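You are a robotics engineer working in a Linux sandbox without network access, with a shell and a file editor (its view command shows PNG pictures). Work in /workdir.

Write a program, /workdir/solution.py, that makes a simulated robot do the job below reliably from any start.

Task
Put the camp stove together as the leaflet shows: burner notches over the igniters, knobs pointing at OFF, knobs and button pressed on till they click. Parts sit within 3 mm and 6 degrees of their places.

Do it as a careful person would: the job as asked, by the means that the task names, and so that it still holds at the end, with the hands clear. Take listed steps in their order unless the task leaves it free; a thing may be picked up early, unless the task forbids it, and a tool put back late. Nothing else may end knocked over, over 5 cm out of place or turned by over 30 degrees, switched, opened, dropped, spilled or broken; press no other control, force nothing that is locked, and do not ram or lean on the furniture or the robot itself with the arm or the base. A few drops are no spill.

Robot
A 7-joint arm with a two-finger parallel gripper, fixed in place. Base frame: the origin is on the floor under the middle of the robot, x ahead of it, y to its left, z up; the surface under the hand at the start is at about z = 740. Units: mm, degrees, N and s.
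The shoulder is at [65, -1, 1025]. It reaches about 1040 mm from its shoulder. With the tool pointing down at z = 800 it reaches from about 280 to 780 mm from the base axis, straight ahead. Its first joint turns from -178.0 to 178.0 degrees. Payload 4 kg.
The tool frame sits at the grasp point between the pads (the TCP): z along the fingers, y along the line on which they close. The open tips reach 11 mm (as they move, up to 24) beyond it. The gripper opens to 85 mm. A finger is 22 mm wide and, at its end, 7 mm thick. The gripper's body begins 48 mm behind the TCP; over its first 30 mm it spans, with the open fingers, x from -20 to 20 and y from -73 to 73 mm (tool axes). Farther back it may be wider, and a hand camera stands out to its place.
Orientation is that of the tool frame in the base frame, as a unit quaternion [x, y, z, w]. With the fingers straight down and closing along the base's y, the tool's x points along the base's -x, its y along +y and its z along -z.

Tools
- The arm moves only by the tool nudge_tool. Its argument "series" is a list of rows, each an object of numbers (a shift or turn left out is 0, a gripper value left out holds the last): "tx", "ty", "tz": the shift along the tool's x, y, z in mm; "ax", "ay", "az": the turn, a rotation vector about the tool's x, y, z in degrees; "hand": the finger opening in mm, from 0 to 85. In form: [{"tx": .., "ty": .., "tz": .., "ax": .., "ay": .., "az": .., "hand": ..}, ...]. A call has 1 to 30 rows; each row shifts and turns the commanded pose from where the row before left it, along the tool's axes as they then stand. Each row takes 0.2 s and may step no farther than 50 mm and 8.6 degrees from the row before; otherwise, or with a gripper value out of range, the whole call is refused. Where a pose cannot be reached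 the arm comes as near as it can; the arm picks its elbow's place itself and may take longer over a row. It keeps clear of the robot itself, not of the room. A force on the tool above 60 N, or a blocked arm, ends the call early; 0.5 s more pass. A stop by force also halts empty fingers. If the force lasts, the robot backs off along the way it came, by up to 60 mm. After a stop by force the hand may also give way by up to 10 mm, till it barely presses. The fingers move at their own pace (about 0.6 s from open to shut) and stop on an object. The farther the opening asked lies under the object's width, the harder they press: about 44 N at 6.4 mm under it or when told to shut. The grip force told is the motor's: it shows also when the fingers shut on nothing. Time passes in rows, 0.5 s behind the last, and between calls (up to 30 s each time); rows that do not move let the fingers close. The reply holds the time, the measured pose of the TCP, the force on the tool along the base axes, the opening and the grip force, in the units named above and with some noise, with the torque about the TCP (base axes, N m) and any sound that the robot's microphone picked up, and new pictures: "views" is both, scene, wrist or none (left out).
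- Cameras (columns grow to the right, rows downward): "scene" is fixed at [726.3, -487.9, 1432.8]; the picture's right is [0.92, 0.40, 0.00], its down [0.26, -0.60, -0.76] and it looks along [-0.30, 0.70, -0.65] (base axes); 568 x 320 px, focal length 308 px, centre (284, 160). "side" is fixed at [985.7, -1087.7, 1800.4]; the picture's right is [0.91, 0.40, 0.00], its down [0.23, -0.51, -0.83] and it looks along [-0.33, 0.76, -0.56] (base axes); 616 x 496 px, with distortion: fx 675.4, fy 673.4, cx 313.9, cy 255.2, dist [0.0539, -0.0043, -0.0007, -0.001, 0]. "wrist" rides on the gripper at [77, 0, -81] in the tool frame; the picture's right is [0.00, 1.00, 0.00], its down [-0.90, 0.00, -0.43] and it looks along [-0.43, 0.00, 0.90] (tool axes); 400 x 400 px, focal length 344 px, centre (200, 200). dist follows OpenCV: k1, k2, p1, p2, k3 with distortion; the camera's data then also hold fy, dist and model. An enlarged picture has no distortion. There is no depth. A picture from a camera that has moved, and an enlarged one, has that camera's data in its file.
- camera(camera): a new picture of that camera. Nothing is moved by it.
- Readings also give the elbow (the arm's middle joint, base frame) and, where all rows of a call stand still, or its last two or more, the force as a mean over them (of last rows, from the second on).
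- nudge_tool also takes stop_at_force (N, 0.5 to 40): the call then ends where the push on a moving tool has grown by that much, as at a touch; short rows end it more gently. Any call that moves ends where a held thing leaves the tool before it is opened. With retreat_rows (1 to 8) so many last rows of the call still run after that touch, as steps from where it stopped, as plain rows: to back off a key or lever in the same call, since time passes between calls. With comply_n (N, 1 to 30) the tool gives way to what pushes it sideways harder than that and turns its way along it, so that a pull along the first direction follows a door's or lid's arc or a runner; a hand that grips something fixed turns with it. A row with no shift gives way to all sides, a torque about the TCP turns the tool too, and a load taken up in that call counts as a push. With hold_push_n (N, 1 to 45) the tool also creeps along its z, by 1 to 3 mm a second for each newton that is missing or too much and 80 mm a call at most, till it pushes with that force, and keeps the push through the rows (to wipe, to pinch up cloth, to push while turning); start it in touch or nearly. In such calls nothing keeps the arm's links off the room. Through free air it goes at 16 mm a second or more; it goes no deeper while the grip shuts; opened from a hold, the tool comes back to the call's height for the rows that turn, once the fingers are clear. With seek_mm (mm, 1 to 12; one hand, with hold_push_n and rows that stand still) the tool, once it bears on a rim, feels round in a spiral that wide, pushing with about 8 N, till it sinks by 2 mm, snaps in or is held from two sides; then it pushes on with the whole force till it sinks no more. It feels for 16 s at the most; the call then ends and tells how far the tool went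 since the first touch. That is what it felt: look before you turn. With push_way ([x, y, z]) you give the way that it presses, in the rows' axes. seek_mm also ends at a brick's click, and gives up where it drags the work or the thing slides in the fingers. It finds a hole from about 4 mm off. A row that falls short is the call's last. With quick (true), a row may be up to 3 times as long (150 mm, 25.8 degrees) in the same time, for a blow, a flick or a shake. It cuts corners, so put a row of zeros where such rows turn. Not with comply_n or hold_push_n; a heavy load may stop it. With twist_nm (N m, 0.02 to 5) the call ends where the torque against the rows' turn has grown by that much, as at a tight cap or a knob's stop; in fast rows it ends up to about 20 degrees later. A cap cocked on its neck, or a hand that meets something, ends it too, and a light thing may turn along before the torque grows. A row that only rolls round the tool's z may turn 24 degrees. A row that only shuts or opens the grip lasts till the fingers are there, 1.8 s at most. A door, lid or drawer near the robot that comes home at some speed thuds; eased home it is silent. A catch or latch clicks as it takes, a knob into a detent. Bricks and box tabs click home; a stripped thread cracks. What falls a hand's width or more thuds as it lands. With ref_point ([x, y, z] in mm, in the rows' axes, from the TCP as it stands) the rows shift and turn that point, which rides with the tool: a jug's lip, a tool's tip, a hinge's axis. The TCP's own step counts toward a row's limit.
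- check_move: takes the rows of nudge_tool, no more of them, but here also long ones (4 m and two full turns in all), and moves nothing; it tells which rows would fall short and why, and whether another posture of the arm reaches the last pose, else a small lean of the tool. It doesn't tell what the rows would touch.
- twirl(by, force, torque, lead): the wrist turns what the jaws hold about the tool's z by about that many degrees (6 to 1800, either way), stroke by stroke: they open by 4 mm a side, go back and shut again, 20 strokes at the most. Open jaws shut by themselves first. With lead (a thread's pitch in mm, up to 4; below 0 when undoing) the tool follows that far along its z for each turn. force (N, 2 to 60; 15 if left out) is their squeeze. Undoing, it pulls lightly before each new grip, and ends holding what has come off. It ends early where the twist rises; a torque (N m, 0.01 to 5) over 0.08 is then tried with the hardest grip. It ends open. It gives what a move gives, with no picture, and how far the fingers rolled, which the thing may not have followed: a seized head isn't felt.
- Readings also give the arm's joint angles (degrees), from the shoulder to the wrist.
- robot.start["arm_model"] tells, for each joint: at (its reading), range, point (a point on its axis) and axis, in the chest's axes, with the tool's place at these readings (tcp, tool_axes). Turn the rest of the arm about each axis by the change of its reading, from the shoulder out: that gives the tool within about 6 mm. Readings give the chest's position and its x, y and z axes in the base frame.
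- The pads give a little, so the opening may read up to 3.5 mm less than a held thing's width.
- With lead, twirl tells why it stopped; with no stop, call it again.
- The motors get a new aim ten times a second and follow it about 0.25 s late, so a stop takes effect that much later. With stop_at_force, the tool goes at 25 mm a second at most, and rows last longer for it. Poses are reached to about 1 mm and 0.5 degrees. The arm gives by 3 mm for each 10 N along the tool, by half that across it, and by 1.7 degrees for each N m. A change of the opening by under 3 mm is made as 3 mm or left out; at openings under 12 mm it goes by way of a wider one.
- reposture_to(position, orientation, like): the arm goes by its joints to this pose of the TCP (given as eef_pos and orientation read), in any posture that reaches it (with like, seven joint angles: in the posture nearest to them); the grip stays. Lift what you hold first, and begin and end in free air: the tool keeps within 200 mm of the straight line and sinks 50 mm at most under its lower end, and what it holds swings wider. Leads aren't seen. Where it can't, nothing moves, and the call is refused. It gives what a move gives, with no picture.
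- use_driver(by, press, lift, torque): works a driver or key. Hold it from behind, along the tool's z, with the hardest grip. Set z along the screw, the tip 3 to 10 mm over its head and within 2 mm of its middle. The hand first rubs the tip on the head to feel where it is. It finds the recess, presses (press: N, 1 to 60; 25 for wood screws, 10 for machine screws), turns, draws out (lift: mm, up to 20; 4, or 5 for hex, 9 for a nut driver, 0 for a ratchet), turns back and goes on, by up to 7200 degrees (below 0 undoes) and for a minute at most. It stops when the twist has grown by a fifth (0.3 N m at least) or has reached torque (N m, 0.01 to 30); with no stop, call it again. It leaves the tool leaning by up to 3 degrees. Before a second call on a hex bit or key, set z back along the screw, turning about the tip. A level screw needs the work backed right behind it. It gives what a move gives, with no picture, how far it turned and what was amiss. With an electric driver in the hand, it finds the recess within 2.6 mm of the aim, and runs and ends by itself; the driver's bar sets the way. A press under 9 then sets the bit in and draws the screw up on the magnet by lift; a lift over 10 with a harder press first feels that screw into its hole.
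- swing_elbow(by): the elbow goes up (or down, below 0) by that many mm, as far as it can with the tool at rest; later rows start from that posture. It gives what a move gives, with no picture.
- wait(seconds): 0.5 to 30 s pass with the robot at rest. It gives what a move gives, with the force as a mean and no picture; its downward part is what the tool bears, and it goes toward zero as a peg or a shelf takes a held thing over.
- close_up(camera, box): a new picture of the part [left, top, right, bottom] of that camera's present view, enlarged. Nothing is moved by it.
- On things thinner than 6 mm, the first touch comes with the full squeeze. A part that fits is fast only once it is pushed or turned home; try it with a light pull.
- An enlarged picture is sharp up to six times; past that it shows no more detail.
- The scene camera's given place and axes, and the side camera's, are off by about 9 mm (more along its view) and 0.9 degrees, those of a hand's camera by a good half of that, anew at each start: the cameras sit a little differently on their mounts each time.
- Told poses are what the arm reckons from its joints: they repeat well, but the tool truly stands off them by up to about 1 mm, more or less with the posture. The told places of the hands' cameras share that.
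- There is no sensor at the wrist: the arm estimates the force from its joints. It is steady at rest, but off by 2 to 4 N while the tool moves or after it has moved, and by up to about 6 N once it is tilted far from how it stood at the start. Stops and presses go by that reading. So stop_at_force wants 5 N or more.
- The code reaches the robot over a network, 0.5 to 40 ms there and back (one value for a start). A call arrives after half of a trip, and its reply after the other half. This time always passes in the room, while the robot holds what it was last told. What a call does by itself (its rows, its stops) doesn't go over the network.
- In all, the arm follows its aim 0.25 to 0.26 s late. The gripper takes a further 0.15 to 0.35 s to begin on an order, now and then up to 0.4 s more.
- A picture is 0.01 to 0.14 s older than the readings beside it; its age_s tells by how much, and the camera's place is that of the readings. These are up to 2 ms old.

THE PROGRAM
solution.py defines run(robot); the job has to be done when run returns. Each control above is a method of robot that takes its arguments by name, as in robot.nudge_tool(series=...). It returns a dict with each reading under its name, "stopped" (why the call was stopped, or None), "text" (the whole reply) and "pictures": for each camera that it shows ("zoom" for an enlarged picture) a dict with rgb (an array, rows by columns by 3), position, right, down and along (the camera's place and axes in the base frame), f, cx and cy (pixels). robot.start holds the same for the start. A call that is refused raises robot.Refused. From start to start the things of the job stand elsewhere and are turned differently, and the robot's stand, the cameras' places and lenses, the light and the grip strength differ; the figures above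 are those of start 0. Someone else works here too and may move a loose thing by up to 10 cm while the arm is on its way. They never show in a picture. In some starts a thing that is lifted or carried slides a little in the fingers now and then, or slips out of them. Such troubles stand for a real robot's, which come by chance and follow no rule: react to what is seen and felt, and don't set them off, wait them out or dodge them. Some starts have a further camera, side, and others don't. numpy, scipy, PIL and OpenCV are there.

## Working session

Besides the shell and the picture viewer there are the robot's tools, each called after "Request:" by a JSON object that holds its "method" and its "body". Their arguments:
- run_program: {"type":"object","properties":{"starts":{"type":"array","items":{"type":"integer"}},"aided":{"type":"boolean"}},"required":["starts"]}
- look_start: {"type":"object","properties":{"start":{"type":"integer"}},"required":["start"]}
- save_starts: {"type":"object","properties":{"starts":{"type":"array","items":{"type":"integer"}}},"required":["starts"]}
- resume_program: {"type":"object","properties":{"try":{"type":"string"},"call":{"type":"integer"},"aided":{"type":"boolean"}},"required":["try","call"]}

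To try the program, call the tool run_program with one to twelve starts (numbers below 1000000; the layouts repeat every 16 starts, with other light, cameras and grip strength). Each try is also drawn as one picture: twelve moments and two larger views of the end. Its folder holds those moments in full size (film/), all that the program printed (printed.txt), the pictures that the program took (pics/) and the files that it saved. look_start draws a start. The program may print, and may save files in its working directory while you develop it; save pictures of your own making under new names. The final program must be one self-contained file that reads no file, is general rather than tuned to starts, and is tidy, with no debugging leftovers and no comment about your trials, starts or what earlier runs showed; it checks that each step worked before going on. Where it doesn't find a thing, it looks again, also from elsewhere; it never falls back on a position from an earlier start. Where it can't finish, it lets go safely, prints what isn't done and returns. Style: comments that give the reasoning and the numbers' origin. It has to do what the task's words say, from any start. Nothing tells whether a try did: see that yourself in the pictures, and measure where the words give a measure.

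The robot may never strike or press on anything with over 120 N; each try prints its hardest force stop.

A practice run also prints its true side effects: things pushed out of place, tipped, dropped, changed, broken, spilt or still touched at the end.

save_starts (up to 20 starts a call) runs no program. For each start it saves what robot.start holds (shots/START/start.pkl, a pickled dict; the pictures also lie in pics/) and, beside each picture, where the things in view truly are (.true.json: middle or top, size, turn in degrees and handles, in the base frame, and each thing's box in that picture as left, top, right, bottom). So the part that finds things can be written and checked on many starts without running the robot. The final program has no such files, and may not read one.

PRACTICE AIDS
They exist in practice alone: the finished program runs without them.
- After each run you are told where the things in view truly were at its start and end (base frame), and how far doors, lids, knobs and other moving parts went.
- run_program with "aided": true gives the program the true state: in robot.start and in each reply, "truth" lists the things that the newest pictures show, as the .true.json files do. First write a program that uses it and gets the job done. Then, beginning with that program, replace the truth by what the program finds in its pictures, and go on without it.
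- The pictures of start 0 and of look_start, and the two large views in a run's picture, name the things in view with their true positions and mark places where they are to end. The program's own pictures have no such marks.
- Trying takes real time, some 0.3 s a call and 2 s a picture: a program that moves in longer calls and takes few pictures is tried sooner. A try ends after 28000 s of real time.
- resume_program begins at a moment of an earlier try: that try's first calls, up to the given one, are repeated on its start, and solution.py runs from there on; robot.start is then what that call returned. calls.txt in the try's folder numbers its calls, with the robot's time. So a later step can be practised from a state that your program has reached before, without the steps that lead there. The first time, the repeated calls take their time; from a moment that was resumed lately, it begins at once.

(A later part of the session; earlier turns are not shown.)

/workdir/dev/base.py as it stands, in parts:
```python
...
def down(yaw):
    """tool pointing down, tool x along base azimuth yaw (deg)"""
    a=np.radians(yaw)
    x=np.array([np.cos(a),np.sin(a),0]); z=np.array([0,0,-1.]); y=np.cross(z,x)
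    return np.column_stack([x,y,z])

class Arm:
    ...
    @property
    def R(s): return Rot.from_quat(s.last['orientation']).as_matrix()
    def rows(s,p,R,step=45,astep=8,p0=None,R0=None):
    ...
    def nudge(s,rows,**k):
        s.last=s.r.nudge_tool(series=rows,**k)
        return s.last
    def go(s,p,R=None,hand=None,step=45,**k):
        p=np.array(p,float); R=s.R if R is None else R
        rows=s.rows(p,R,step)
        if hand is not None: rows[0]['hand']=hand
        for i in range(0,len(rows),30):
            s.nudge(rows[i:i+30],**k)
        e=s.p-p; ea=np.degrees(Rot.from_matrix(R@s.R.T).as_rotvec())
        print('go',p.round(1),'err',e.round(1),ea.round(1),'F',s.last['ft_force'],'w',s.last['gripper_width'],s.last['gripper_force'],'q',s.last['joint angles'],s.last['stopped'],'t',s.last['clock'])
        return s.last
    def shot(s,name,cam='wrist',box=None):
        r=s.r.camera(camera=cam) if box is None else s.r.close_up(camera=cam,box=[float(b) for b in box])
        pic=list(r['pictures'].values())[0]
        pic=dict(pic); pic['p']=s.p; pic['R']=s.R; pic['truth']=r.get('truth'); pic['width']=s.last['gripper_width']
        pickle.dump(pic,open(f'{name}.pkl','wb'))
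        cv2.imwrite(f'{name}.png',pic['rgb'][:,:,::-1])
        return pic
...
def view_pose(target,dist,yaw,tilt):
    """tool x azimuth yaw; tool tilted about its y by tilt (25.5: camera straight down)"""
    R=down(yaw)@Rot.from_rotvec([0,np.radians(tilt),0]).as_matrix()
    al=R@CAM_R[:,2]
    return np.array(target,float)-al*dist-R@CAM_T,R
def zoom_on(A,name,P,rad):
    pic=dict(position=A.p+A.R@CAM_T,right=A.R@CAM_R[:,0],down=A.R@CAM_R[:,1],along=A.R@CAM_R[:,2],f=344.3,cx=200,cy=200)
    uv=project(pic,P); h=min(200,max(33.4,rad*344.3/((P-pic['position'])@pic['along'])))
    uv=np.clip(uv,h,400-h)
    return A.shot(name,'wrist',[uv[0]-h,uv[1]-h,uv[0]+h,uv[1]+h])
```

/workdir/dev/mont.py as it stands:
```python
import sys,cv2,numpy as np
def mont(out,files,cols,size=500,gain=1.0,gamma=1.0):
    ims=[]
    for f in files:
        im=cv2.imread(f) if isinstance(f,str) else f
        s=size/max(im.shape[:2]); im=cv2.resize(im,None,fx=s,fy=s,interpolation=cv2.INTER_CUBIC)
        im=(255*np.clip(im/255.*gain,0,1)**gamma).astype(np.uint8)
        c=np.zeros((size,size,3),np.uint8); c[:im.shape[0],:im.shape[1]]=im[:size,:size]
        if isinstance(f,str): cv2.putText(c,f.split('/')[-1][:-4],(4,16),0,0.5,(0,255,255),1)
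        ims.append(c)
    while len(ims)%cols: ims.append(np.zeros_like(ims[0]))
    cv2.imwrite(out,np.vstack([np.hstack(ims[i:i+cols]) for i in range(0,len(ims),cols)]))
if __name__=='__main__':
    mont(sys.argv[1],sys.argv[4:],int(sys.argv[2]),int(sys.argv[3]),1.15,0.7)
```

View /tmp/a.png

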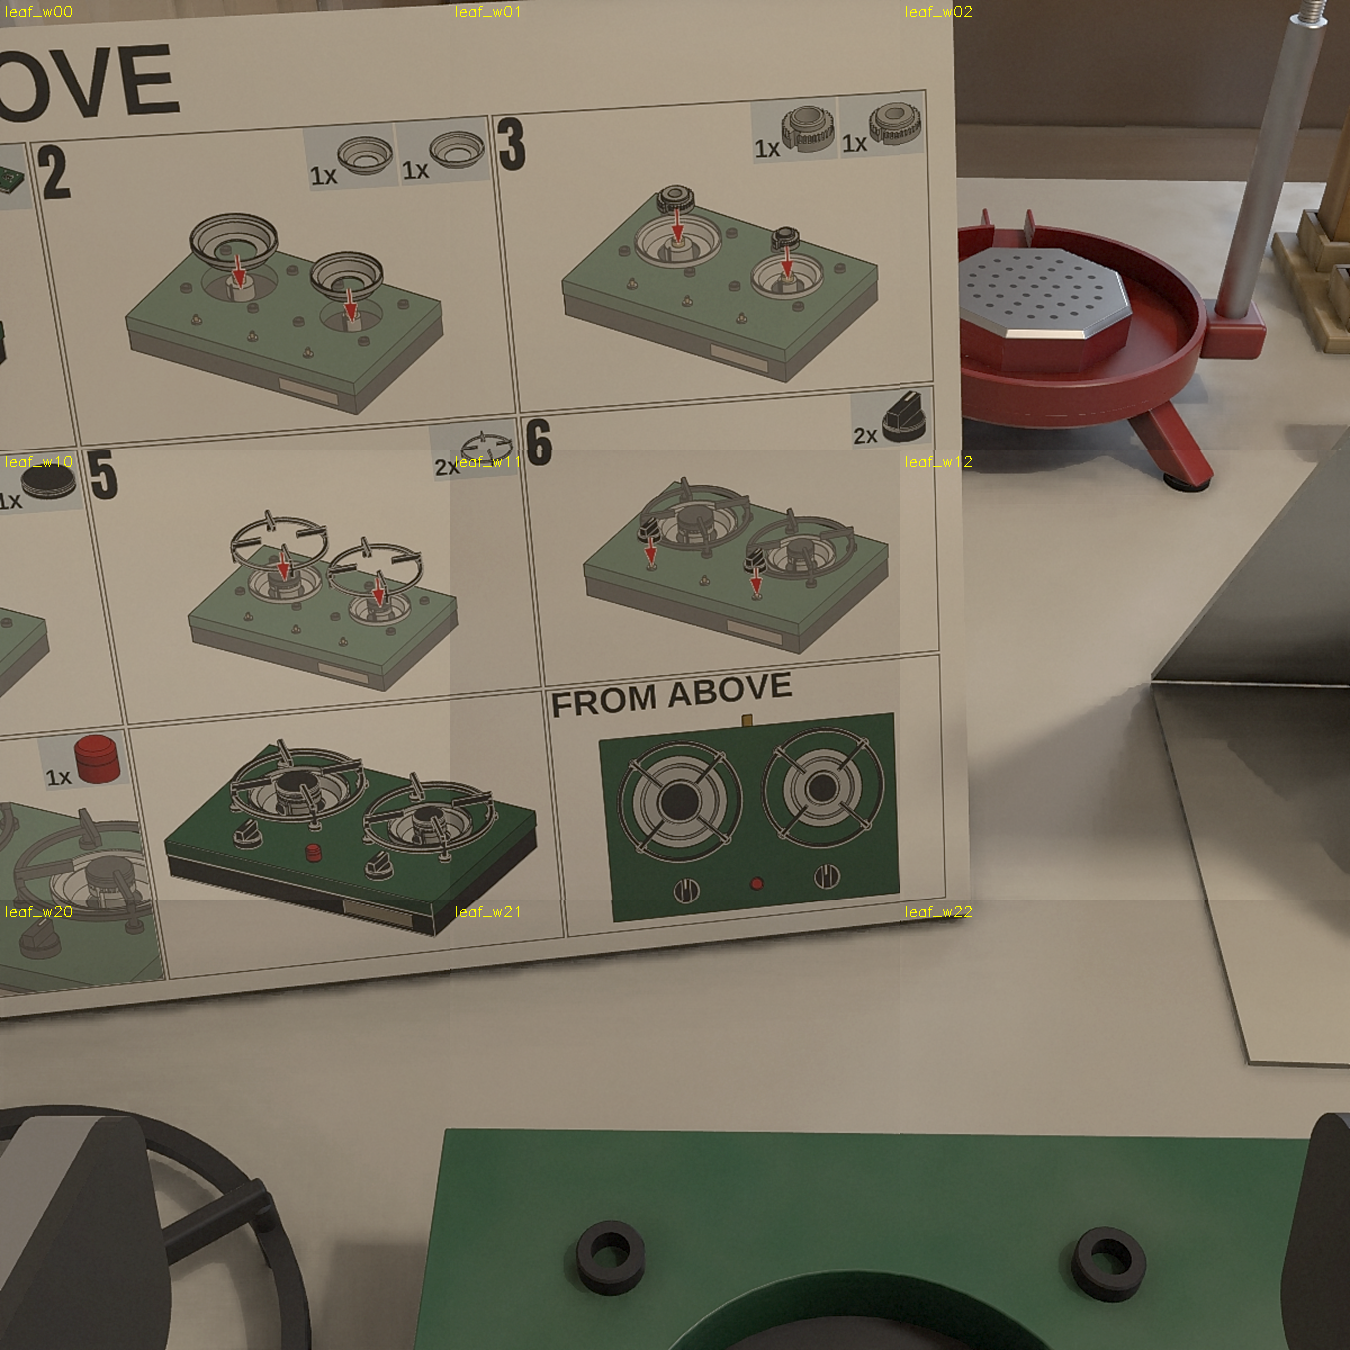

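View /tmp/b.png

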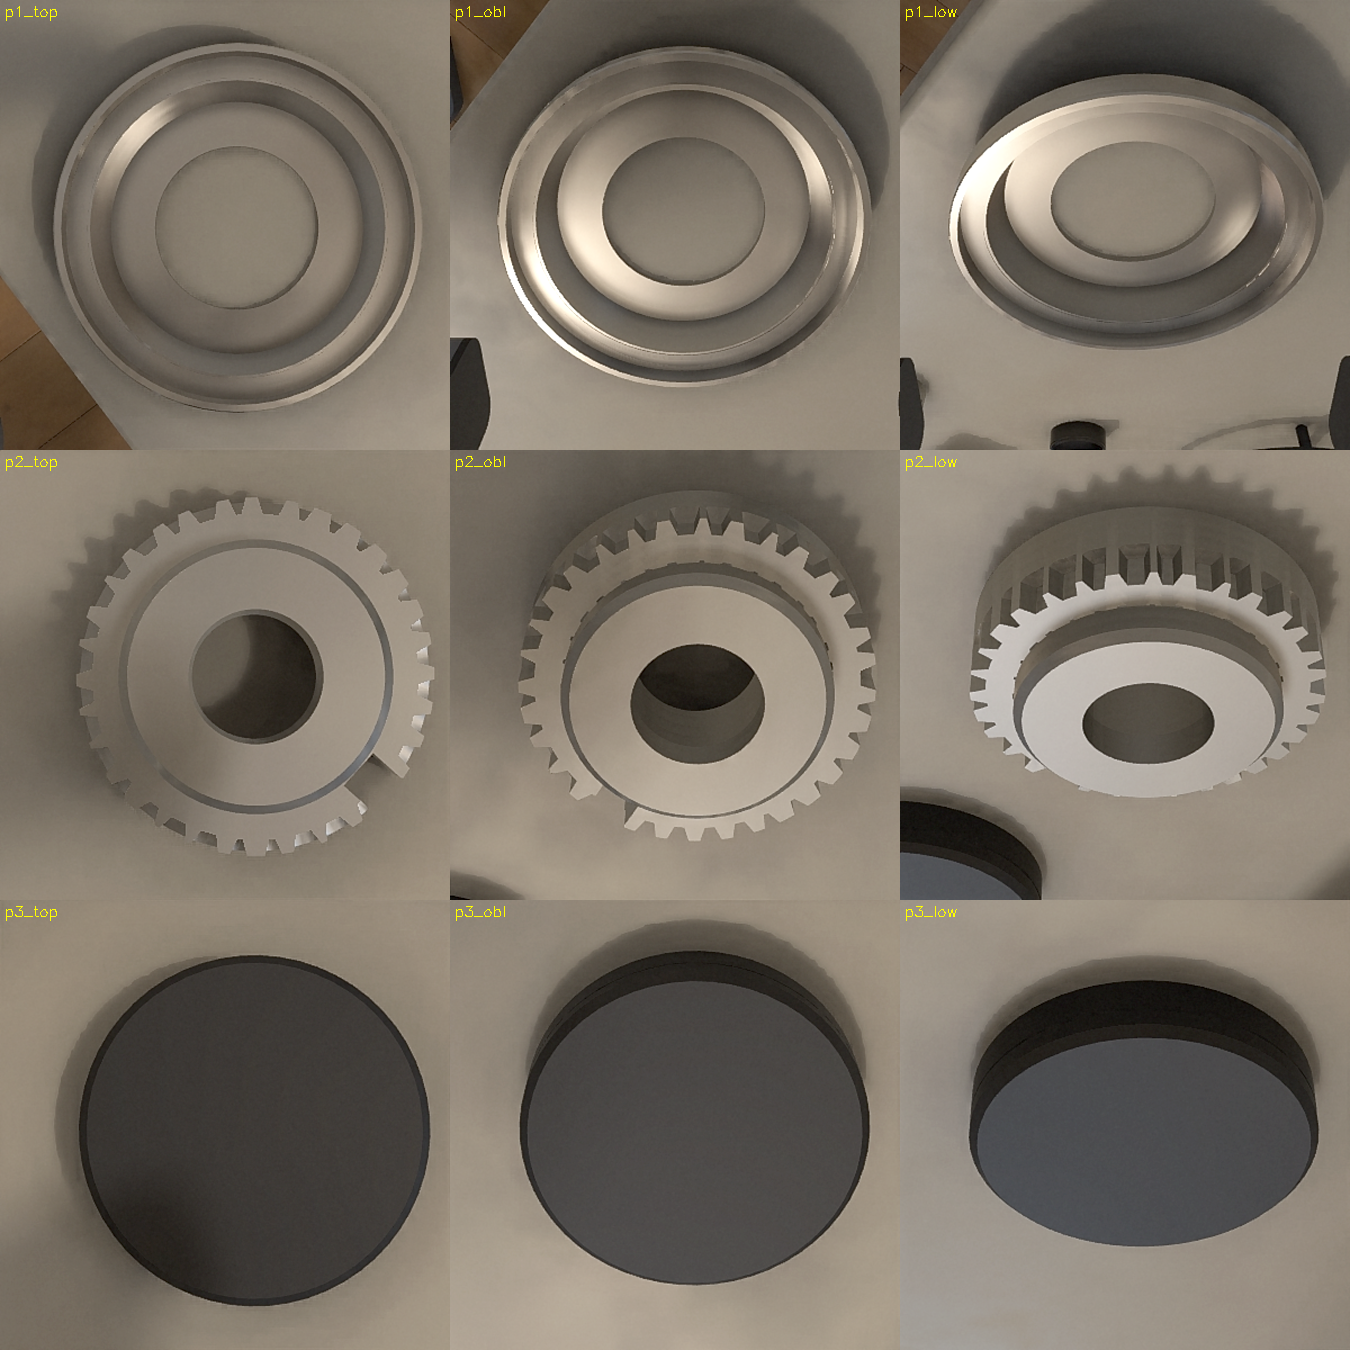

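View /tmp/c.png

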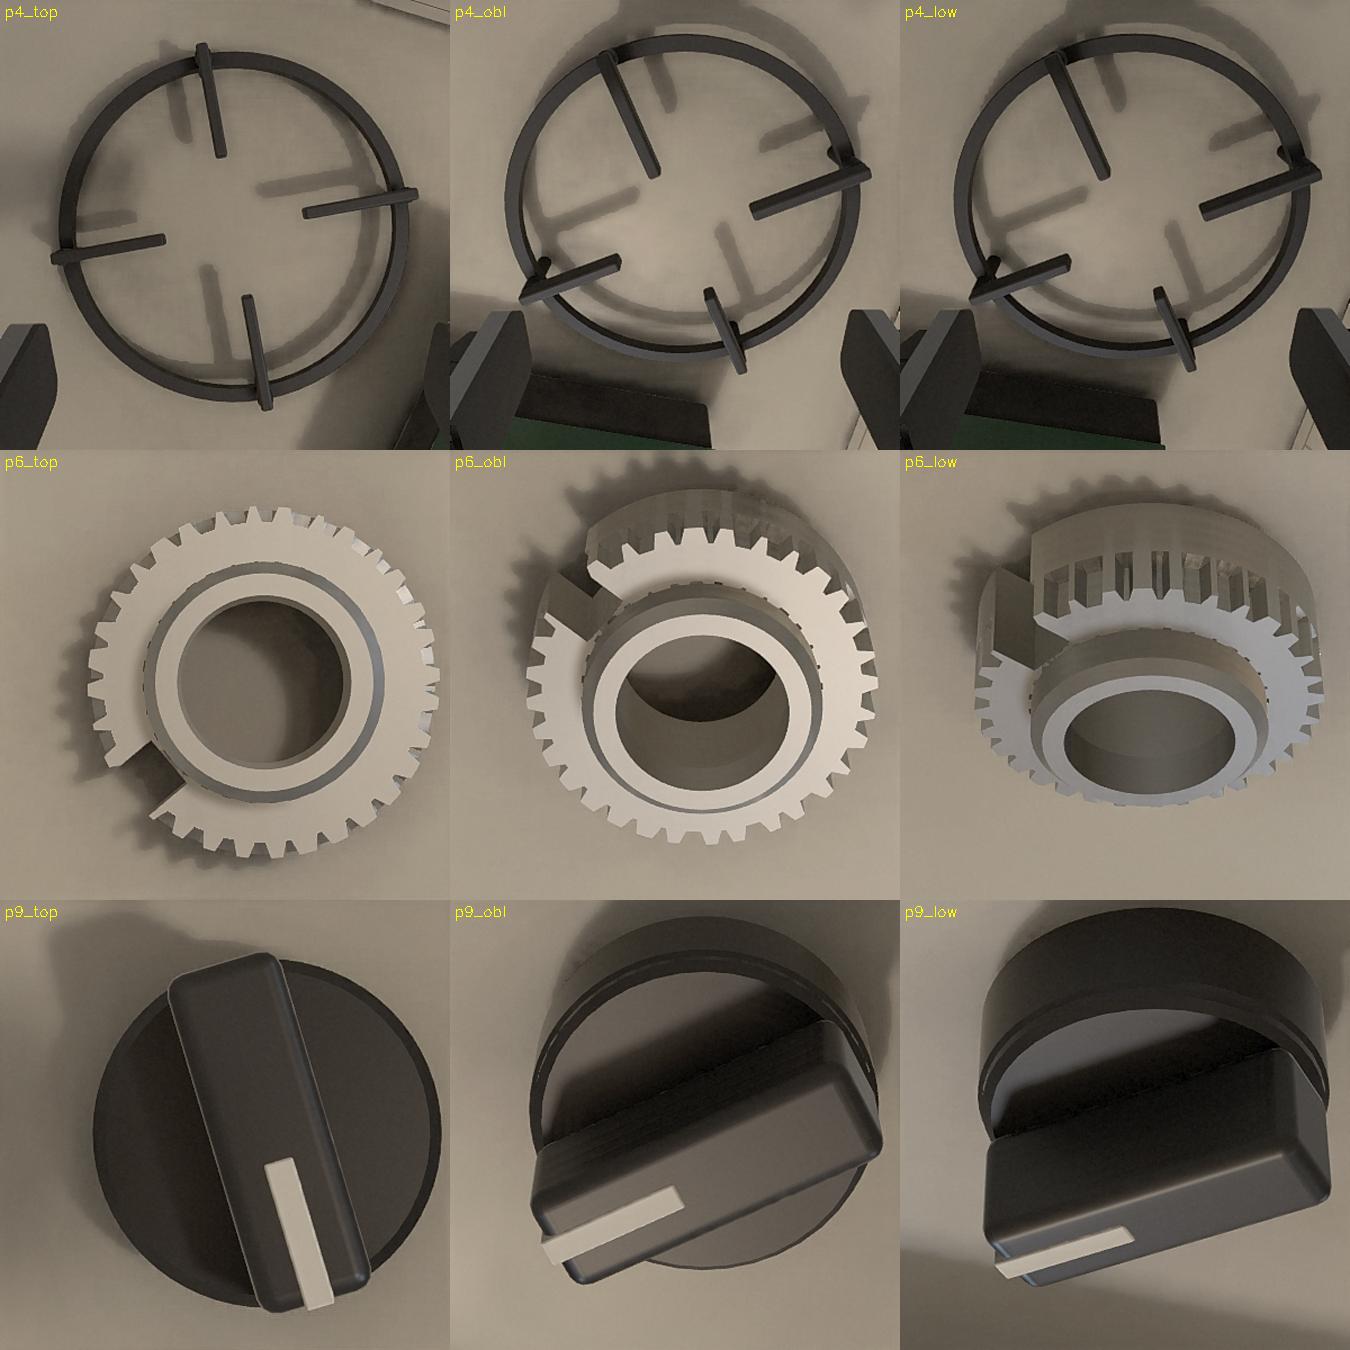

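View /tmp/d.png

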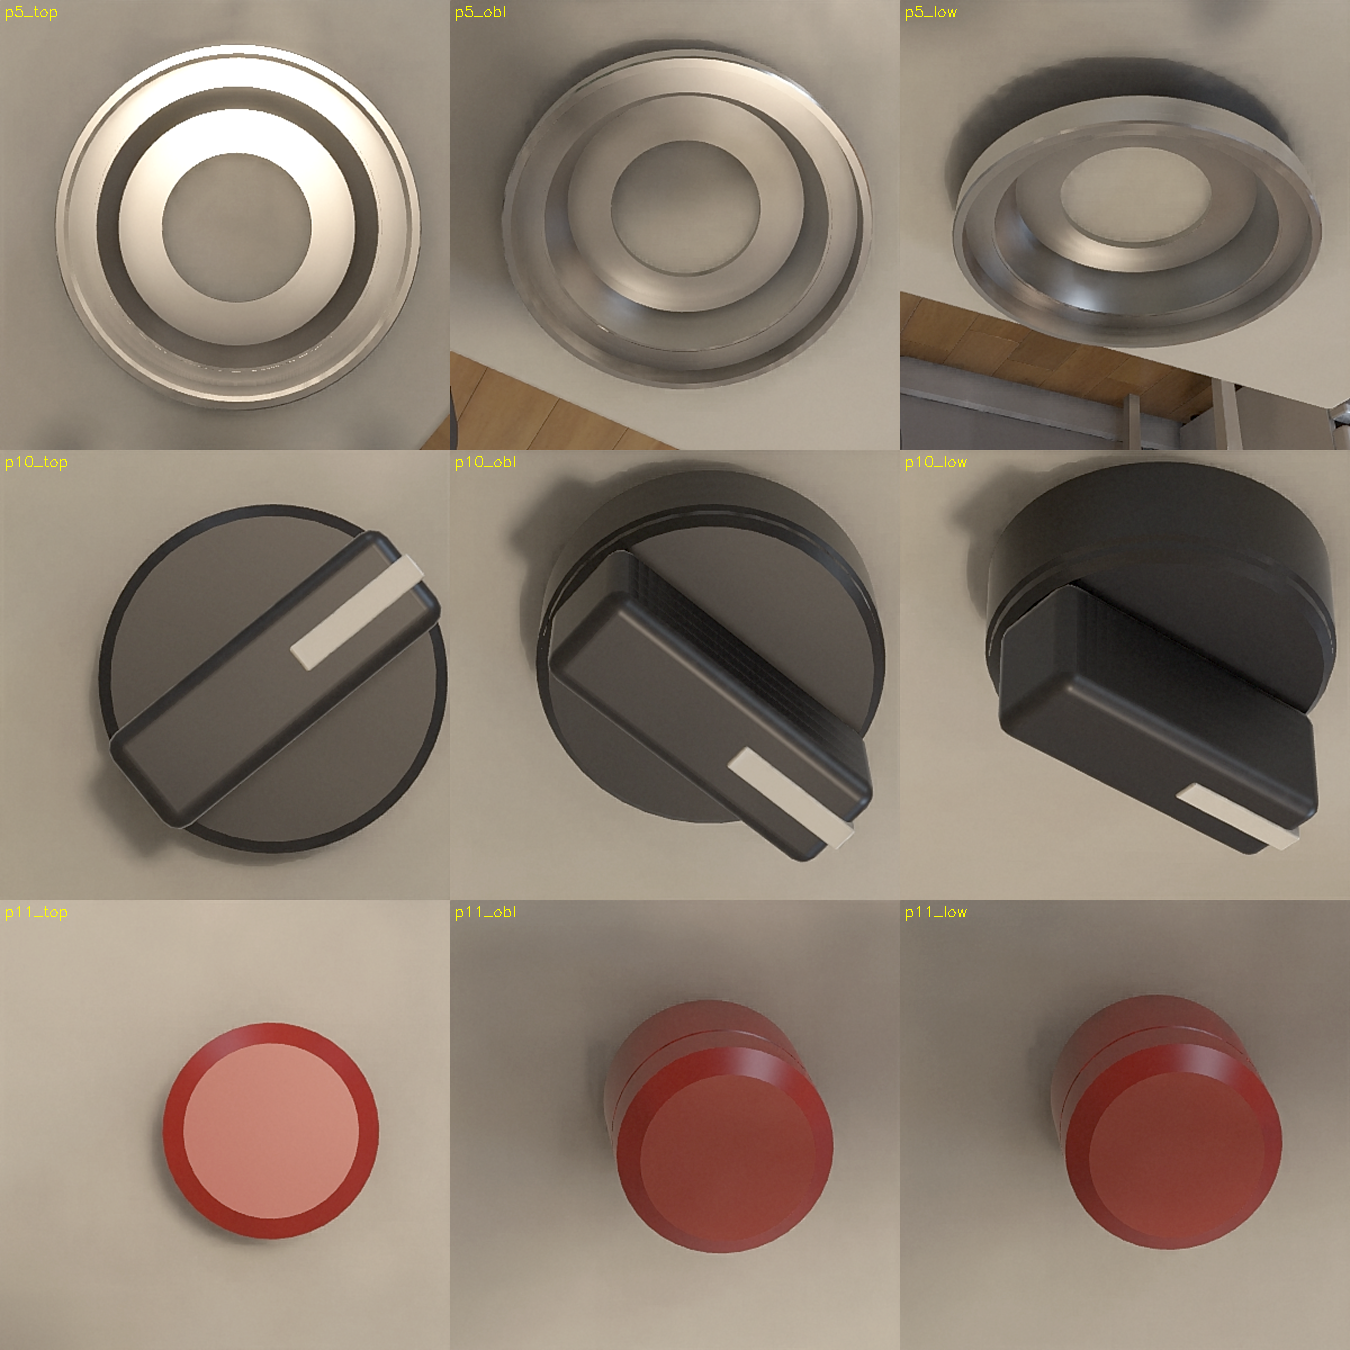

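```bash
cd /workdir/runs/003_start0; grep -n stopped printed.txt; ls film
```

```text
11:go [-95.4 589.6 858.4] err [18.5 -7.2  1.7] [-0.3 -2.7  0.4] F [0.3, -0.9, -0.1] w 85.3 0.1 q [92.3, 70.0, -66.8, 54.9, 73.6, 101.7, 36.8] stopped in row 4: the arm was blocked (forearm on something outside); the commanded pose is now the measured one t 25.6
00_0s.png
01_12s.png
02_26s.png
03_38s.png
04_51s.png
05_62s.png
06_73s.png
07_84s.png
08_95s.png
09_106s.png
10_120s.png
11_133s.png
```

View /workdir/runs/003_start0/film.png

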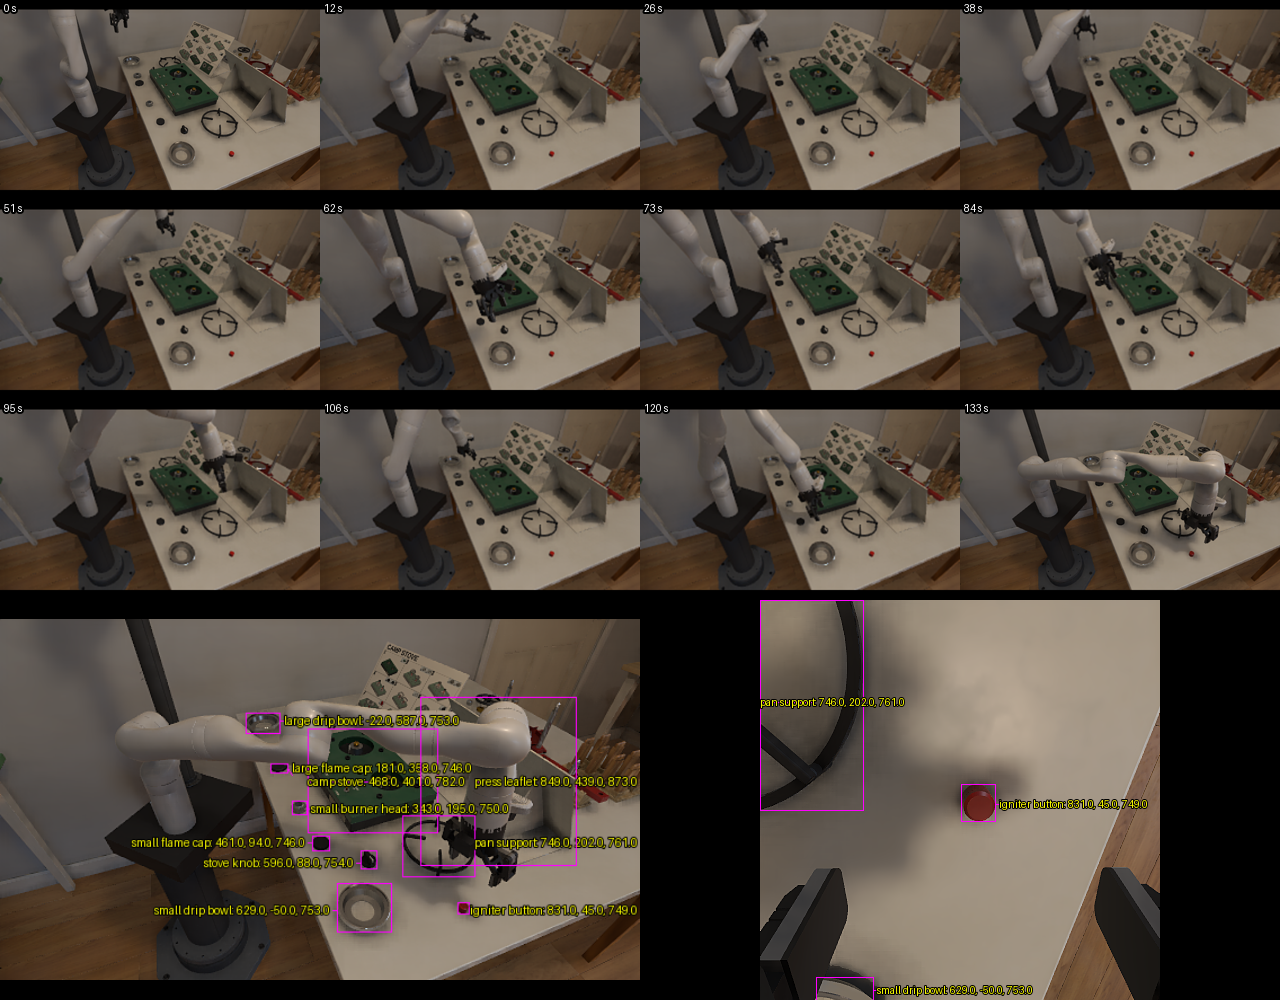

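```bash
cd /workdir; cat > dev/e3.py <<'EOF'
def run(robot):
    A=Arm(robot)
    c=np.array([468,401.])
    u=np.array([np.cos(np.radians(47)),np.sin(np.radians(47))]); v=np.array([-u[1],u[0]])
    A.go([*(c-u*80),1050],down(47+90))
    def show(n,r):
        A.last=r
        print(n,r['eef_pos'],r['orientation'],r['joint angles'],r['elbow'],r['ft_force'],r['clock'],r['stopped'])
    for i in range(3): show('zero',robot.nudge_tool(series=[{}]))
    for i in range(3): show('wait',robot.wait(seconds=0.5))
    for i in range(4): show('x.3',robot.nudge_tool(series=[{'tx':0.3}]))
    for i in range(4): show('z5',robot.nudge_tool(series=[{'tz':5}]))
    for i in range(4): show('z-5',robot.nudge_tool(series=[{'tz':-5}]))
    show('swing',robot.swing_elbow(by=200)); print(A.last['text'])
    show('zero',robot.nudge_tool(series=[{}]))
    r=robot.check_move(series=[{'tx':600},{'az':170}]); print(r)
    q=Rot.from_matrix(down(47)).as_quat()
    show('rep',robot.reposture_to(position=[400,350,1050],orientation=list(q),like=[45,20,0,80,0,80,0])); print(A.last['text'])
    show('zero',robot.nudge_tool(series=[{}]))
    k=0
    C=np.array([*c,800])
    for yaw,tilt,dist in ((47,25.5,400),(47,0,350),(47+70,0,350),(47+140,0,350),(47+60,15,380),(47-60,15,380),(47-130,0,350)):
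        p,R=view_pose(C,dist,yaw,tilt)
        A.go(p,R)
        A.shot(f's{k}')
        for i in range(2):
            for j in range(2):
                A.shot(f's{k}_{i}{j}','wrist',[j*200,i*160,j*200+200,i*160+200])
        k+=1
    for nm,x,y in (('kl',95,-100),('b',0,-100),('kr',-95,-100),('wl',95,25),('wr',-95,25)):
        P=np.array([*(c+v*x+u*y),810])
        for j,(yaw,tilt) in enumerate(((47-60,0),(47,25.5),(47+90,-15))):
            p,R=view_pose(P,200,yaw,tilt)
            A.go(p,R)
            zoom_on(A,f'{nm}{j}',P,25 if y<0 else 90)
            if y>0: zoom_on(A,f'{nm}{j}z',P,35)
    p,R=view_pose(np.array([520,20,740]),200,0,0)
    A.go([p[0],p[1],950],R)
    for w in (85,60,40,20,10,0):
        A.nudge([{'hand':w},{},{},{}]); print(w,A.last['gripper_width'],A.last['gripper_force'])
        A.shot(f'f{w}')
    for w in (0,20,45,60,85):
        A.go([480,180,790],down(20),hand=w)
        A.nudge([{},{},{}])
        r=A.nudge([{'tz':5}]*10,stop_at_force=6)
        print('touch',w,r['gripper_width'],r['eef_pos'],r['ft_force'],r['stopped'])
        show('wait',robot.wait(seconds=0.5))
    A.go([480,180,900],down(20))
EOF
cat dev/base.py dev/e3.py > solution.py
```

```text
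(no output)
```

Request:
{"method": "run_program", "body": {"starts": [0]}}

```text
start 0: the program ran to its end; ended at 127 s after 136 calls; force stops 0; side effects: none; picture: runs/004_start0/film.png
truly, at the start (base frame, mm): camp stove middle [468.0, 401.0, 782.0], turned -43.0 degrees; large drip bowl middle [-22.0, 587.0, 753.0], turned -127.0 degrees; large burner head middle [122.0, 431.0, 750.0], turned 39.0 degrees; large flame cap middle [181.0, 358.0, 746.0], turned -8.0 degrees; pan support middle [276.0, 686.0, 761.0], turned 38.0 degrees; small drip bowl middle [629.0, -50.0, 753.0], turned -90.0 degrees; small burner head middle [343.0, 195.0, 750.0], turned -105.0 degrees; small flame cap middle [461.0, 94.0, 746.0], turned -56.0 degrees; pan support middle [746.0, 202.0, 761.0], turned -33.0 degrees; stove knob middle [193.0, 547.0, 754.0], turned -177.0 degrees; stove knob middle [596.0, 88.0, 754.0], turned -132.0 degrees; igniter button middle [831.0, 45.0, 749.0], turned 158.0 degrees
truly, at the end (base frame, mm): camp stove middle [472.0, 412.0, 782.0], turned -42.0 degrees; large drip bowl middle [-22.0, 587.0, 753.0], turned -127.0 degrees; large burner head middle [122.0, 431.0, 750.0], turned 39.0 degrees; large flame cap middle [181.0, 358.0, 746.0], turned -8.0 degrees; pan support middle [276.0, 686.0, 761.0], turned 38.0 degrees; small drip bowl middle [629.0, -50.0, 753.0], turned -90.0 degrees; small burner head middle [343.0, 195.0, 750.0], turned -105.0 degrees; small flame cap middle [461.0, 94.0, 746.0], turned -56.0 degrees; pan support middle [746.0, 202.0, 761.0], turned -33.0 degrees; stove knob middle [193.0, 547.0, 754.0], turned -177.0 degrees; stove knob middle [596.0, 88.0, 754.0], turned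 -132.0 degrees; igniter button middle [831.0, 45.0, 749.0], turned 158.0 degrees
 -0.8, 1.0] stopped in row 2: the force on the tool changed by as much as was asked; the commanded pose now lies on the row's line, as far along as the tool got
wait [481.7, 172.6, 794.8] [0.986, 0.169, 0.006, -0.001] [11.7, 39.8, -15.7, 103.8, 16.5, 37.9, -17.5] [324.2, 48.9, 1349.0] [-1.0, -1.0, 0.6] 108.6 None
go [480. 180. 790.] err [  1.7 -13.5   5.2] [-0.2  0.1  0.8] F [-2.8, -22.8, 13.6] w 17.6 0.1 q [10.7, 40.0, -16.0, 103.5, 16.2, 38.7, -16.6] None t 109.8
touch 20 19.9 [481.1, 166.9, 795.0] [-1.9, -1.8, 1.2] stopped in row 2: the force on the tool changed by as much as was asked; the commanded pose now lies on the row's line, as far along as the tool got
wait [481.2, 166.9, 795.1] [0.986, 0.167, 0.001, -0.003] [10.6, 39.8, -16.0, 103.9, 16.1, 38.3, -16.5] [325.0, 43.9, 1349.2] [-2.0, -2.0, 0.8] 112.9 None
go [480. 180. 790.] err [ -0.7 -14.7   3. ] [-0.3 -0.1 -0.1] F [-7.0, -25.8, 12.1] w 42.8 0.0 q [10.4, 40.1, -16.2, 104.0, 16.3, 38.3, -15.8] None t 114.1
touch 45 44.7 [478.6, 165.3, 793.1] [-2.8, -2.7, 2.2] stopped in row 2: the force on the tool changed by as much as was asked; the commanded pose now lies on the row's line, as far along as the tool got
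wait [478.7, 165.2, 792.7] [0.984, 0.176, 0.0, -0.004] [10.1, 39.9, -16.3, 104.4, 16.2, 37.8, -15.4] [326.0, 41.9, 1349.0] [-2.7, -3.3, 1.9] 117.2 None
go [480. 180. 790.] err [ -1.5 -13.3   0.4] [-0.4 -0.2 -0. ] F [-6.7, -24.6, 6.3] w 57.5 0.1 q [10.6, 40.3, -16.0, 104.2, 16.2, 37.7, -15.9] None t 118.5
touch 60 59.6 [478.1, 166.7, 790.6] [-2.6, -3.1, 2.0] stopped in row 2: the force on the tool changed by as much as was asked; the commanded pose now lies on the row's line, as far along as the tool got
wait [478.1, 166.7, 790.4] [0.984, 0.176, 0.0, -0.005] [10.3, 40.2, -16.2, 104.4, 16.1, 37.5, -15.4] [327.0, 43.0, 1346.9] [-3.1, -3.7, 2.4] 121.6 None
go [480. 180. 790.] err [ -2.4 -10.8  -2.1] [-0.2 -0.3 -0.1] F [-7.2, -20.2, 1.3] w 83.6 0.1 q [11.3, 40.6, -15.7, 104.1, 16.3, 37.7, -16.2] None t 122.8
touch 85 85.3 [477.4, 169.3, 787.8] [-2.7, -3.7, 1.1] stopped in row 2: the force on the tool changed by as much as was asked; the commanded pose now lies on the row's line, as far along as the tool got
wait [477.4, 169.2, 787.9] [0.984, 0.178, 0.0, -0.005] [10.8, 40.5, -16.0, 104.5, 16.2, 37.1, -15.6] [328.1, 44.9, 1346.0] [-3.0, -4.0, 1.3] 126.0 None
go [480. 180. 900.] err [ 1.4  1.6 -1. ] [0.  0.  0.1] F [0.7, -1.3, 0.2] w 85.3 0.1 q [10.5, 30.6, -18.8, 96.4, 11.6, 54.9, -13.7] None t 127.1
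```

```bash
cd /workdir/runs/004_start0; head -80 printed.txt | cut -c1-260; python3 ../../dev/mont.py /tmp/a.png 3 480 kl?.png b?.png wl?z.png wr?z.png;  python3 ../../dev/mont.py /tmp/b.png 4 380 s?.png f85.png f60.png f40.png f20.png f0.png
```

```text
go [ 413.4  342.5 1050. ] err [0.6 0.2 0.4] [ 0.2 -0.3  0.2] F [-0.3, -0.2, -0.2] w 85.3 0.0 q [54.6, 26.1, 17.7, 72.6, -7.8, 82.8, 99.2] None t 2.1
zero [413.9, 342.3, 1050.4] [0.367, 0.93, -0.002, 0.0] [54.7, 25.9, 17.7, 72.9, -7.6, 82.5, 99.3] [172.2, 148.0, 1402.9] [-0.3, -0.2, -0.3] 2.9 None
zero [413.8, 342.3, 1050.5] [0.367, 0.93, -0.002, 0.0] [54.7, 25.8, 17.7, 72.9, -7.6, 82.5, 99.3] [172.2, 148.0, 1402.9] [-0.1, -0.2, 0.0] 3.6 None
zero [413.8, 342.3, 1050.5] [0.367, 0.93, -0.002, 0.0] [54.7, 25.9, 17.7, 72.9, -7.6, 82.5, 99.3] [172.2, 148.0, 1402.9] [-0.3, -0.2, -0.2] 4.3 None
wait [413.8, 342.3, 1050.5] [0.367, 0.93, -0.002, 0.0] [54.7, 25.9, 17.7, 72.9, -7.6, 82.5, 99.3] [172.2, 148.0, 1402.9] [-0.2, -0.1, -0.3] 5.3 None
wait [413.8, 342.3, 1050.5] [0.367, 0.93, -0.002, 0.0] [54.7, 25.9, 17.7, 72.9, -7.6, 82.5, 99.3] [172.2, 148.0, 1402.9] [-0.3, -0.1, -0.1] 6.3 None
wait [413.8, 342.3, 1050.5] [0.367, 0.93, -0.002, 0.0] [54.7, 25.9, 17.7, 72.9, -7.6, 82.5, 99.3] [172.2, 148.0, 1402.9] [-0.3, -0.2, -0.3] 7.4 None
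x.3 [413.8, 342.3, 1050.5] [0.367, 0.93, -0.002, 0.0] [54.7, 25.9, 17.7, 72.9, -7.6, 82.5, 99.3] [172.2, 148.0, 1402.9] [-0.4, -0.1, -0.2] 8.1 None
x.3 [413.5, 343.4, 1050.5] [0.367, 0.93, -0.002, 0.0] [54.8, 25.9, 17.7, 72.8, -7.6, 82.6, 99.1] [172.0, 148.0, 1401.9] [0.1, -0.6, -0.2] 8.8 None
x.3 [413.5, 343.2, 1050.3] [0.367, 0.93, -0.002, 0.0] [54.8, 25.9, 17.7, 72.9, -7.6, 82.6, 99.1] [172.0, 148.0, 1401.9] [0.0, -0.5, -0.4] 9.5 None
x.3 [412.9, 343.8, 1050.7] [0.367, 0.93, -0.001, 0.001] [54.9, 25.8, 17.6, 72.9, -7.6, 82.5, 99.0] [171.0, 148.3, 1403.0] [0.6, -0.2, -0.5] 10.3 None
z5 [412.5, 344.0, 1045.0] [0.367, 0.93, -0.002, 0.0] [54.8, 26.0, 17.5, 73.7, -7.6, 81.7, 99.0] [172.2, 149.0, 1401.9] [0.6, -0.3, 0.0] 11.0 None
z5 [412.6, 344.0, 1040.3] [0.367, 0.93, -0.002, 0.0] [54.8, 26.1, 17.4, 74.4, -7.6, 80.8, 99.1] [172.0, 150.0, 1402.0] [0.6, -0.7, 0.2] 11.7 None
z5 [412.4, 343.7, 1035.0] [0.367, 0.93, -0.003, 0.0] [54.8, 26.3, 17.3, 75.1, -7.6, 80.0, 99.1] [173.1, 150.0, 1400.8] [0.0, -0.7, 0.5] 12.4 None
z5 [412.5, 344.1, 1030.0] [0.367, 0.93, -0.002, 0.0] [54.7, 26.4, 17.2, 75.9, -7.6, 79.1, 99.1] [173.8, 151.0, 1401.1] [0.3, -0.7, 1.0] 13.2 None
z-5 [412.5, 343.9, 1035.1] [0.367, 0.93, -0.002, 0.0] [54.7, 26.2, 17.1, 75.2, -7.5, 79.9, 99.0] [172.9, 150.0, 1402.0] [0.1, -0.2, 0.4] 13.9 None
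z-5 [412.4, 343.8, 1040.4] [0.367, 0.93, -0.001, 0.001] [54.6, 26.0, 17.1, 74.5, -7.4, 80.7, 98.9] [172.0, 149.1, 1402.1] [-0.5, -0.4, -0.7] 14.6 None
z-5 [412.4, 343.9, 1045.1] [0.367, 0.93, -0.002, 0.0] [54.6, 25.9, 17.0, 73.8, -7.3, 81.6, 98.8] [171.8, 148.2, 1402.1] [-0.8, 0.0, -0.8] 15.3 None
z-5 [412.3, 343.7, 1050.3] [0.367, 0.93, -0.002, 0.0] [54.5, 25.8, 17.0, 73.0, -7.3, 82.4, 98.7] [172.1, 147.0, 1403.0] [-0.5, 0.1, -0.7] 16.1 None
swing [412.3, 343.7, 1050.2] [0.367, 0.93, -0.002, 0.0] [54.5, 25.8, 17.0, 73.0, -7.3, 82.4, 98.8] [172.1, 147.0, 1403.0] [-0.7, 0.1, -0.8] 16.9 None
clock: 16.9
eef_pos: [412.3, 343.7, 1050.2]
orientation: [0.367, 0.93, -0.002, 0.0]
ft_force: [-0.7, 0.1, -0.8]
moment: [-0.03, -0.04, -0.04]
gripper_width: 85.3
gripper_force: 0.1
joint angles: [54.5, 25.8, 17.0, 73.0, -7.3, 82.4, 98.8]
elbow: [172.1, 147.0, 1403.0]
out of reach, approached as far as the arm can: row 1
chest position: [-0.1, 0.0, 1024.6]
chest axes: [[1.0, 0.0, 0.0], [0.0, 1.0, 0.0], [0.0, 0.0, 1.0]]
zero [412.3, 343.7, 1050.2] [0.367, 0.93, -0.002, 0.0] [54.5, 25.8, 17.0, 73.0, -7.3, 82.4, 98.8] [172.1, 147.0, 1403.0] [-0.6, 0.1, -0.9] 17.6 None
{'stopped': None, 'text': 'would fall short: row 1, 2 (row 1: joint 4, 6 at its end (1 is at the shoulder); short by 144.0 mm and 0.0 degrees; no clear posture reaches the last pose from here; it does with the tool turned by [29.0, 6.0, 0.0] degrees about the 
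rep [400.1, 349.8, 1049.7] [0.917, 0.399, -0.002, -0.001] [45.1, 25.0, -0.7, 73.6, 0.1, 81.5, 1.2] [188.9, 122.0, 1406.0] [-0.8, -0.6, 0.0] 23.3 None
clock: 23.3
eef_pos: [400.1, 349.8, 1049.7]
orientation: [0.917, 0.399, -0.002, -0.001]
ft_force: [-0.8, -0.6, 0.0]
moment: [0.2, 0.06, -0.04]
gripper_width: 85.3
gripper_force: 0.1
joint angles: [45.1, 25.0, -0.7, 73.6, 0.1, 81.5, 1.2]
elbow: [188.9, 122.0, 1406.0]
chest position: [-0.1, 0.0, 1024.6]
chest axes: [[1.0, 0.0, 0.0], [0.0, 1.0, 0.0], [0.0, 0.0, 1.0]]
zero [400.1, 349.8, 1049.7] [0.917, 0.399, -0.002, -0.001] [45.1, 25.0, -0.7, 73.6, 0.1, 81.5, 1.2] [188.9, 122.0, 1406.0] [-0.8, -0.6, 0.2] 24.0 None
go [ 444.4  375.7 1093.7] err [-0.1  0.1  0.7] [0.  0.2 0. ] F [0.9, -2.5, -0.7] w 85.3 0.0 q [42.3, 13.2, -1.4, 88.1, -1.3, 53.2, 4.0] None t 25.3
go [ 518.2  454.9 1034.9] err [-0.1  0.4  0.6] [-0.1  0.3 -0.1] F [0.4, -1.1, -0.1] w 85.3 0.1 q [44.9, 53.4, 0.5, 23.8, -0.3, 102.5, 2.5] None t 27.2
go [ 434.6  466.6 1034.9] err [0.5 0.1 0.4] [ 0.4 -0.2  0.1] F [-0.7, -0.3, 0.0] w 85.3 0.0 q [46.6, 43.7, -12.3, 44.4, 8.4, 93.0, 61.7] None t 29.7
go [ 394.9  392.  1034.9] err [-0.5 -0.3 -0.5] [-0.6  0.1 -0.2] F [0.9, -0.9, 0.6] w 85.3 0.1 q [32.5, 31.9, -30.3, 69.7, 15.4, 81.8, 126.2] None t 32.2
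go [ 463.4  416.1 1075.5] err [ 0.6  0.1 -0.6] [ 0.2 -0.2  0.3] F [0.3, -1.5, 0.2] w 85.3 0.1 q [30.7, 34.7, -16.4, 56.2, -4.0, 83.6, 63.0] None t 35.1
go [ 483.4  397.4 1075.5] err [-0.  -0.3 -0.4] [ 0.1  0.4 -0. ] F [-0.5, -0.6, -0.6] w 85.3 0.1 q [59.1, 32.6, 17.5, 59.4, 3.7, 81.1, -58.2] None t 38.7
go [ 477.   327.9 1034.9] err [-0.3 -0.1  0.9] [-0.2 -0.4  0.1] F [-0.8, 0.2, 0.9] w 85.3 0.1 q [53.9, 32.8, 30.3, 66.5, -16.3, 84.9, -109.2] None t 41.2
go [339.2 390.6 909.5] err [ 0.5 -0.8 -1.8] [ 0.5 -0.1  0.1] F [-0.5, -0.9, 0.1] w 85.3 0.1 q [61.4, 31.0, 10.8, 91.7, -6.2, 58.3, -61.9] None t 43.7
go [306.7 367.3 903.7] err [-0.6  0.2  0.2] [-0.2  0.  -0.4] F [1.3, -1.6, 0.1] w 85.3 0.1 q [61.8, 15.8, 2.6, 125.9, 18.5, 13.7, -28.9] None t 46.1
go [305.1 416.2 903.8] err [ 1.1 -0.3  0.2] [-0.  -0.   0.4] F [-0.7, -0.8, 0.5] w 85.3 0.1 q [52.8, 37.7, -25.6, 86.5, 30.8, 69.3, 48.3] None t 49.2
go [408.7 325.8 909.5] err [ 0.2  0.7 -0.3] [-0.  -0.1 -0.1] F [0.8, 0.9, -0.6] w 85.3 0.0 q [48.0, 30.4, 7.7, 92.3, -4.7, 57.7, -51.7] None t 53.6
go [376.2 302.5 903.7] err [-0.4  0.3  0.8] [ 0.   0.3 -0.1] F [1.0, -0.9, 0.0] w 85.3 0.1 q [33.1, 15.6, -11.2, 126.6, 7.3, 12.4, -2.9] None t 55.9
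go [374.5 351.4 903.8] err [ 0.3 -0.  -0.7] [-0.1 -0.1 -0.2] F [-0.2, -1.0, -1.0] w 85.3 0.0 q [39.4, 35.2, -28.6, 92.3, 33.7, 64.9, 56.1] None t 59.1
go [478.1 261.  909.5] err [-0.4 -0.9  1.1] [ 0.1 -0.   0.6] F [-0.4, 0.1, 0.0] w 85.3 0.0 q [34.0, 31.9, 3.5, 89.1, -2.1, 59.1, -43.4] None t 63.5
go [445.7 237.7 903.7] err [-0.4  0.2 -0.4] [ 0.1  0.3 -0.2] F [1.0, -1.2, 0.3] w 85.3 0.0 q [5.1, 19.8, -25.4, 122.5, 0.2, 15.1, 19.6] None t 65.8
go [444.  286.6 903.8] err [ 0.7  0.3 -0.1] [ 0.1 -0.2 -0. ] F [-0.5, -0.4, -0.2] w 85.3 0.0 q [26.0, 35.1, -31.5, 93.6, 36.9, 62.9, 64.7] None t 69.1
go [424.4 482.  909.5] err [-0.2  0.3  0.6] [ 0.1 -0.1 -0.1] F [-0.3, -1.2, -0.2] w 85.3 0.0 q [52.5, 46.6, -0.6, 60.9, 0.3, 72.7, -65.9] None t 73.6
go [392.  458.7 903.7] err [-0.5 -0.6  0.4] [-0.2  0.1  0.2] F [0.7, -1.5, 0.3] w 85.3 0.0 q [49.5, 28.9, -9.4, 103.8, 22.3, 23.5, -28.5] None t 76.1
go [390.3 507.6 903.8] err [ 0.8 -0.1  0.2] [-0.2 -0.1  0.1] F [-0.2, -1.3, 0.6] w 85.3 0.1 q [52.0, 53.7, -30.2, 55.6, 37.5, 83.8, 57.3] None t 79.3
go [563.4 352.4 909.5] err [0.4 1.  0.8] [-0.1  0.1 -0.1] F [-1.0, -0.9, 0.4] w 85.3 0.0 q [32.2, 48.3, -6.4, 57.8, 5.0, 74.0, -50.6] None t 83.7
go [530.9 329.2 903.7] err [-0.   0.   0.5] [ 0.2  0.4 -0. ] F [0.7, -1.4, 0.1] w 85.3 0.1 q [14.5, 32.3, -25.0, 101.0, 17.9, 24.9, -0.6] None t 86.2
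go [529.3 378.1 903.8] err [ 0.3 -0.1 -0.1] [ 0.  -0.5  0.2] F [-1.0, -0.5, 0.1] w 85.3 0.1 q [30.1, 51.6, -36.7, 63.2, 43.3, 78.8, 69.6] None t 89.4
go [529.1  20.  950. ] err [ 1.4 -0.5 -0.2] [-0.3  0.3 -0.2] F [0.5, 0.4, -0.6] w 85.3 0.0 q [-6.9, 27.5, -13.4, 89.8, 6.5, 63.1, -7.8] None t 93.6
85 85.3 0.0
60 60.1 0.1
40 39.9 0.0
20 19.9 0.1
10 10.1 0.1
0 0.0 32.8
go [480. 180. 790.] err [ 1.5 -7.4  4.8] [0.3 0.4 0.5] F [0.6, -13.4, 14.6] w 0.0 32.8 q [12.0, 40.0, -15.6, 103.3, 16.7, 38.6, -17.8] None t 105.5
touch 0 0.0 [480.7, 173.6, 794.8] [-1.7, -0.8, 1.0] stopped in row 2: the force on the tool changed by as much as was asked; the commanded pose now lies on the row's line, as far along as the tool got
wait [481.7, 172.6, 794.8] [0.986, 0.169, 0.006, -0.001] [11.7, 39.8, -15.7, 103.8, 16.5, 37.9, -17.5] [324.2, 48.9, 1349.0] [-1.0, -1.0, 0.6] 108.6 None
go [480. 180. 790.] err [  1.7 -13.5   5.2] [-0.2  0.1  0.8] F [-2.8, -22.8, 13.6] w 17.6 0.1 q [10.7, 40.0, -16.0, 103.5, 16.2, 38.7, -16.6] None t 109.8
```

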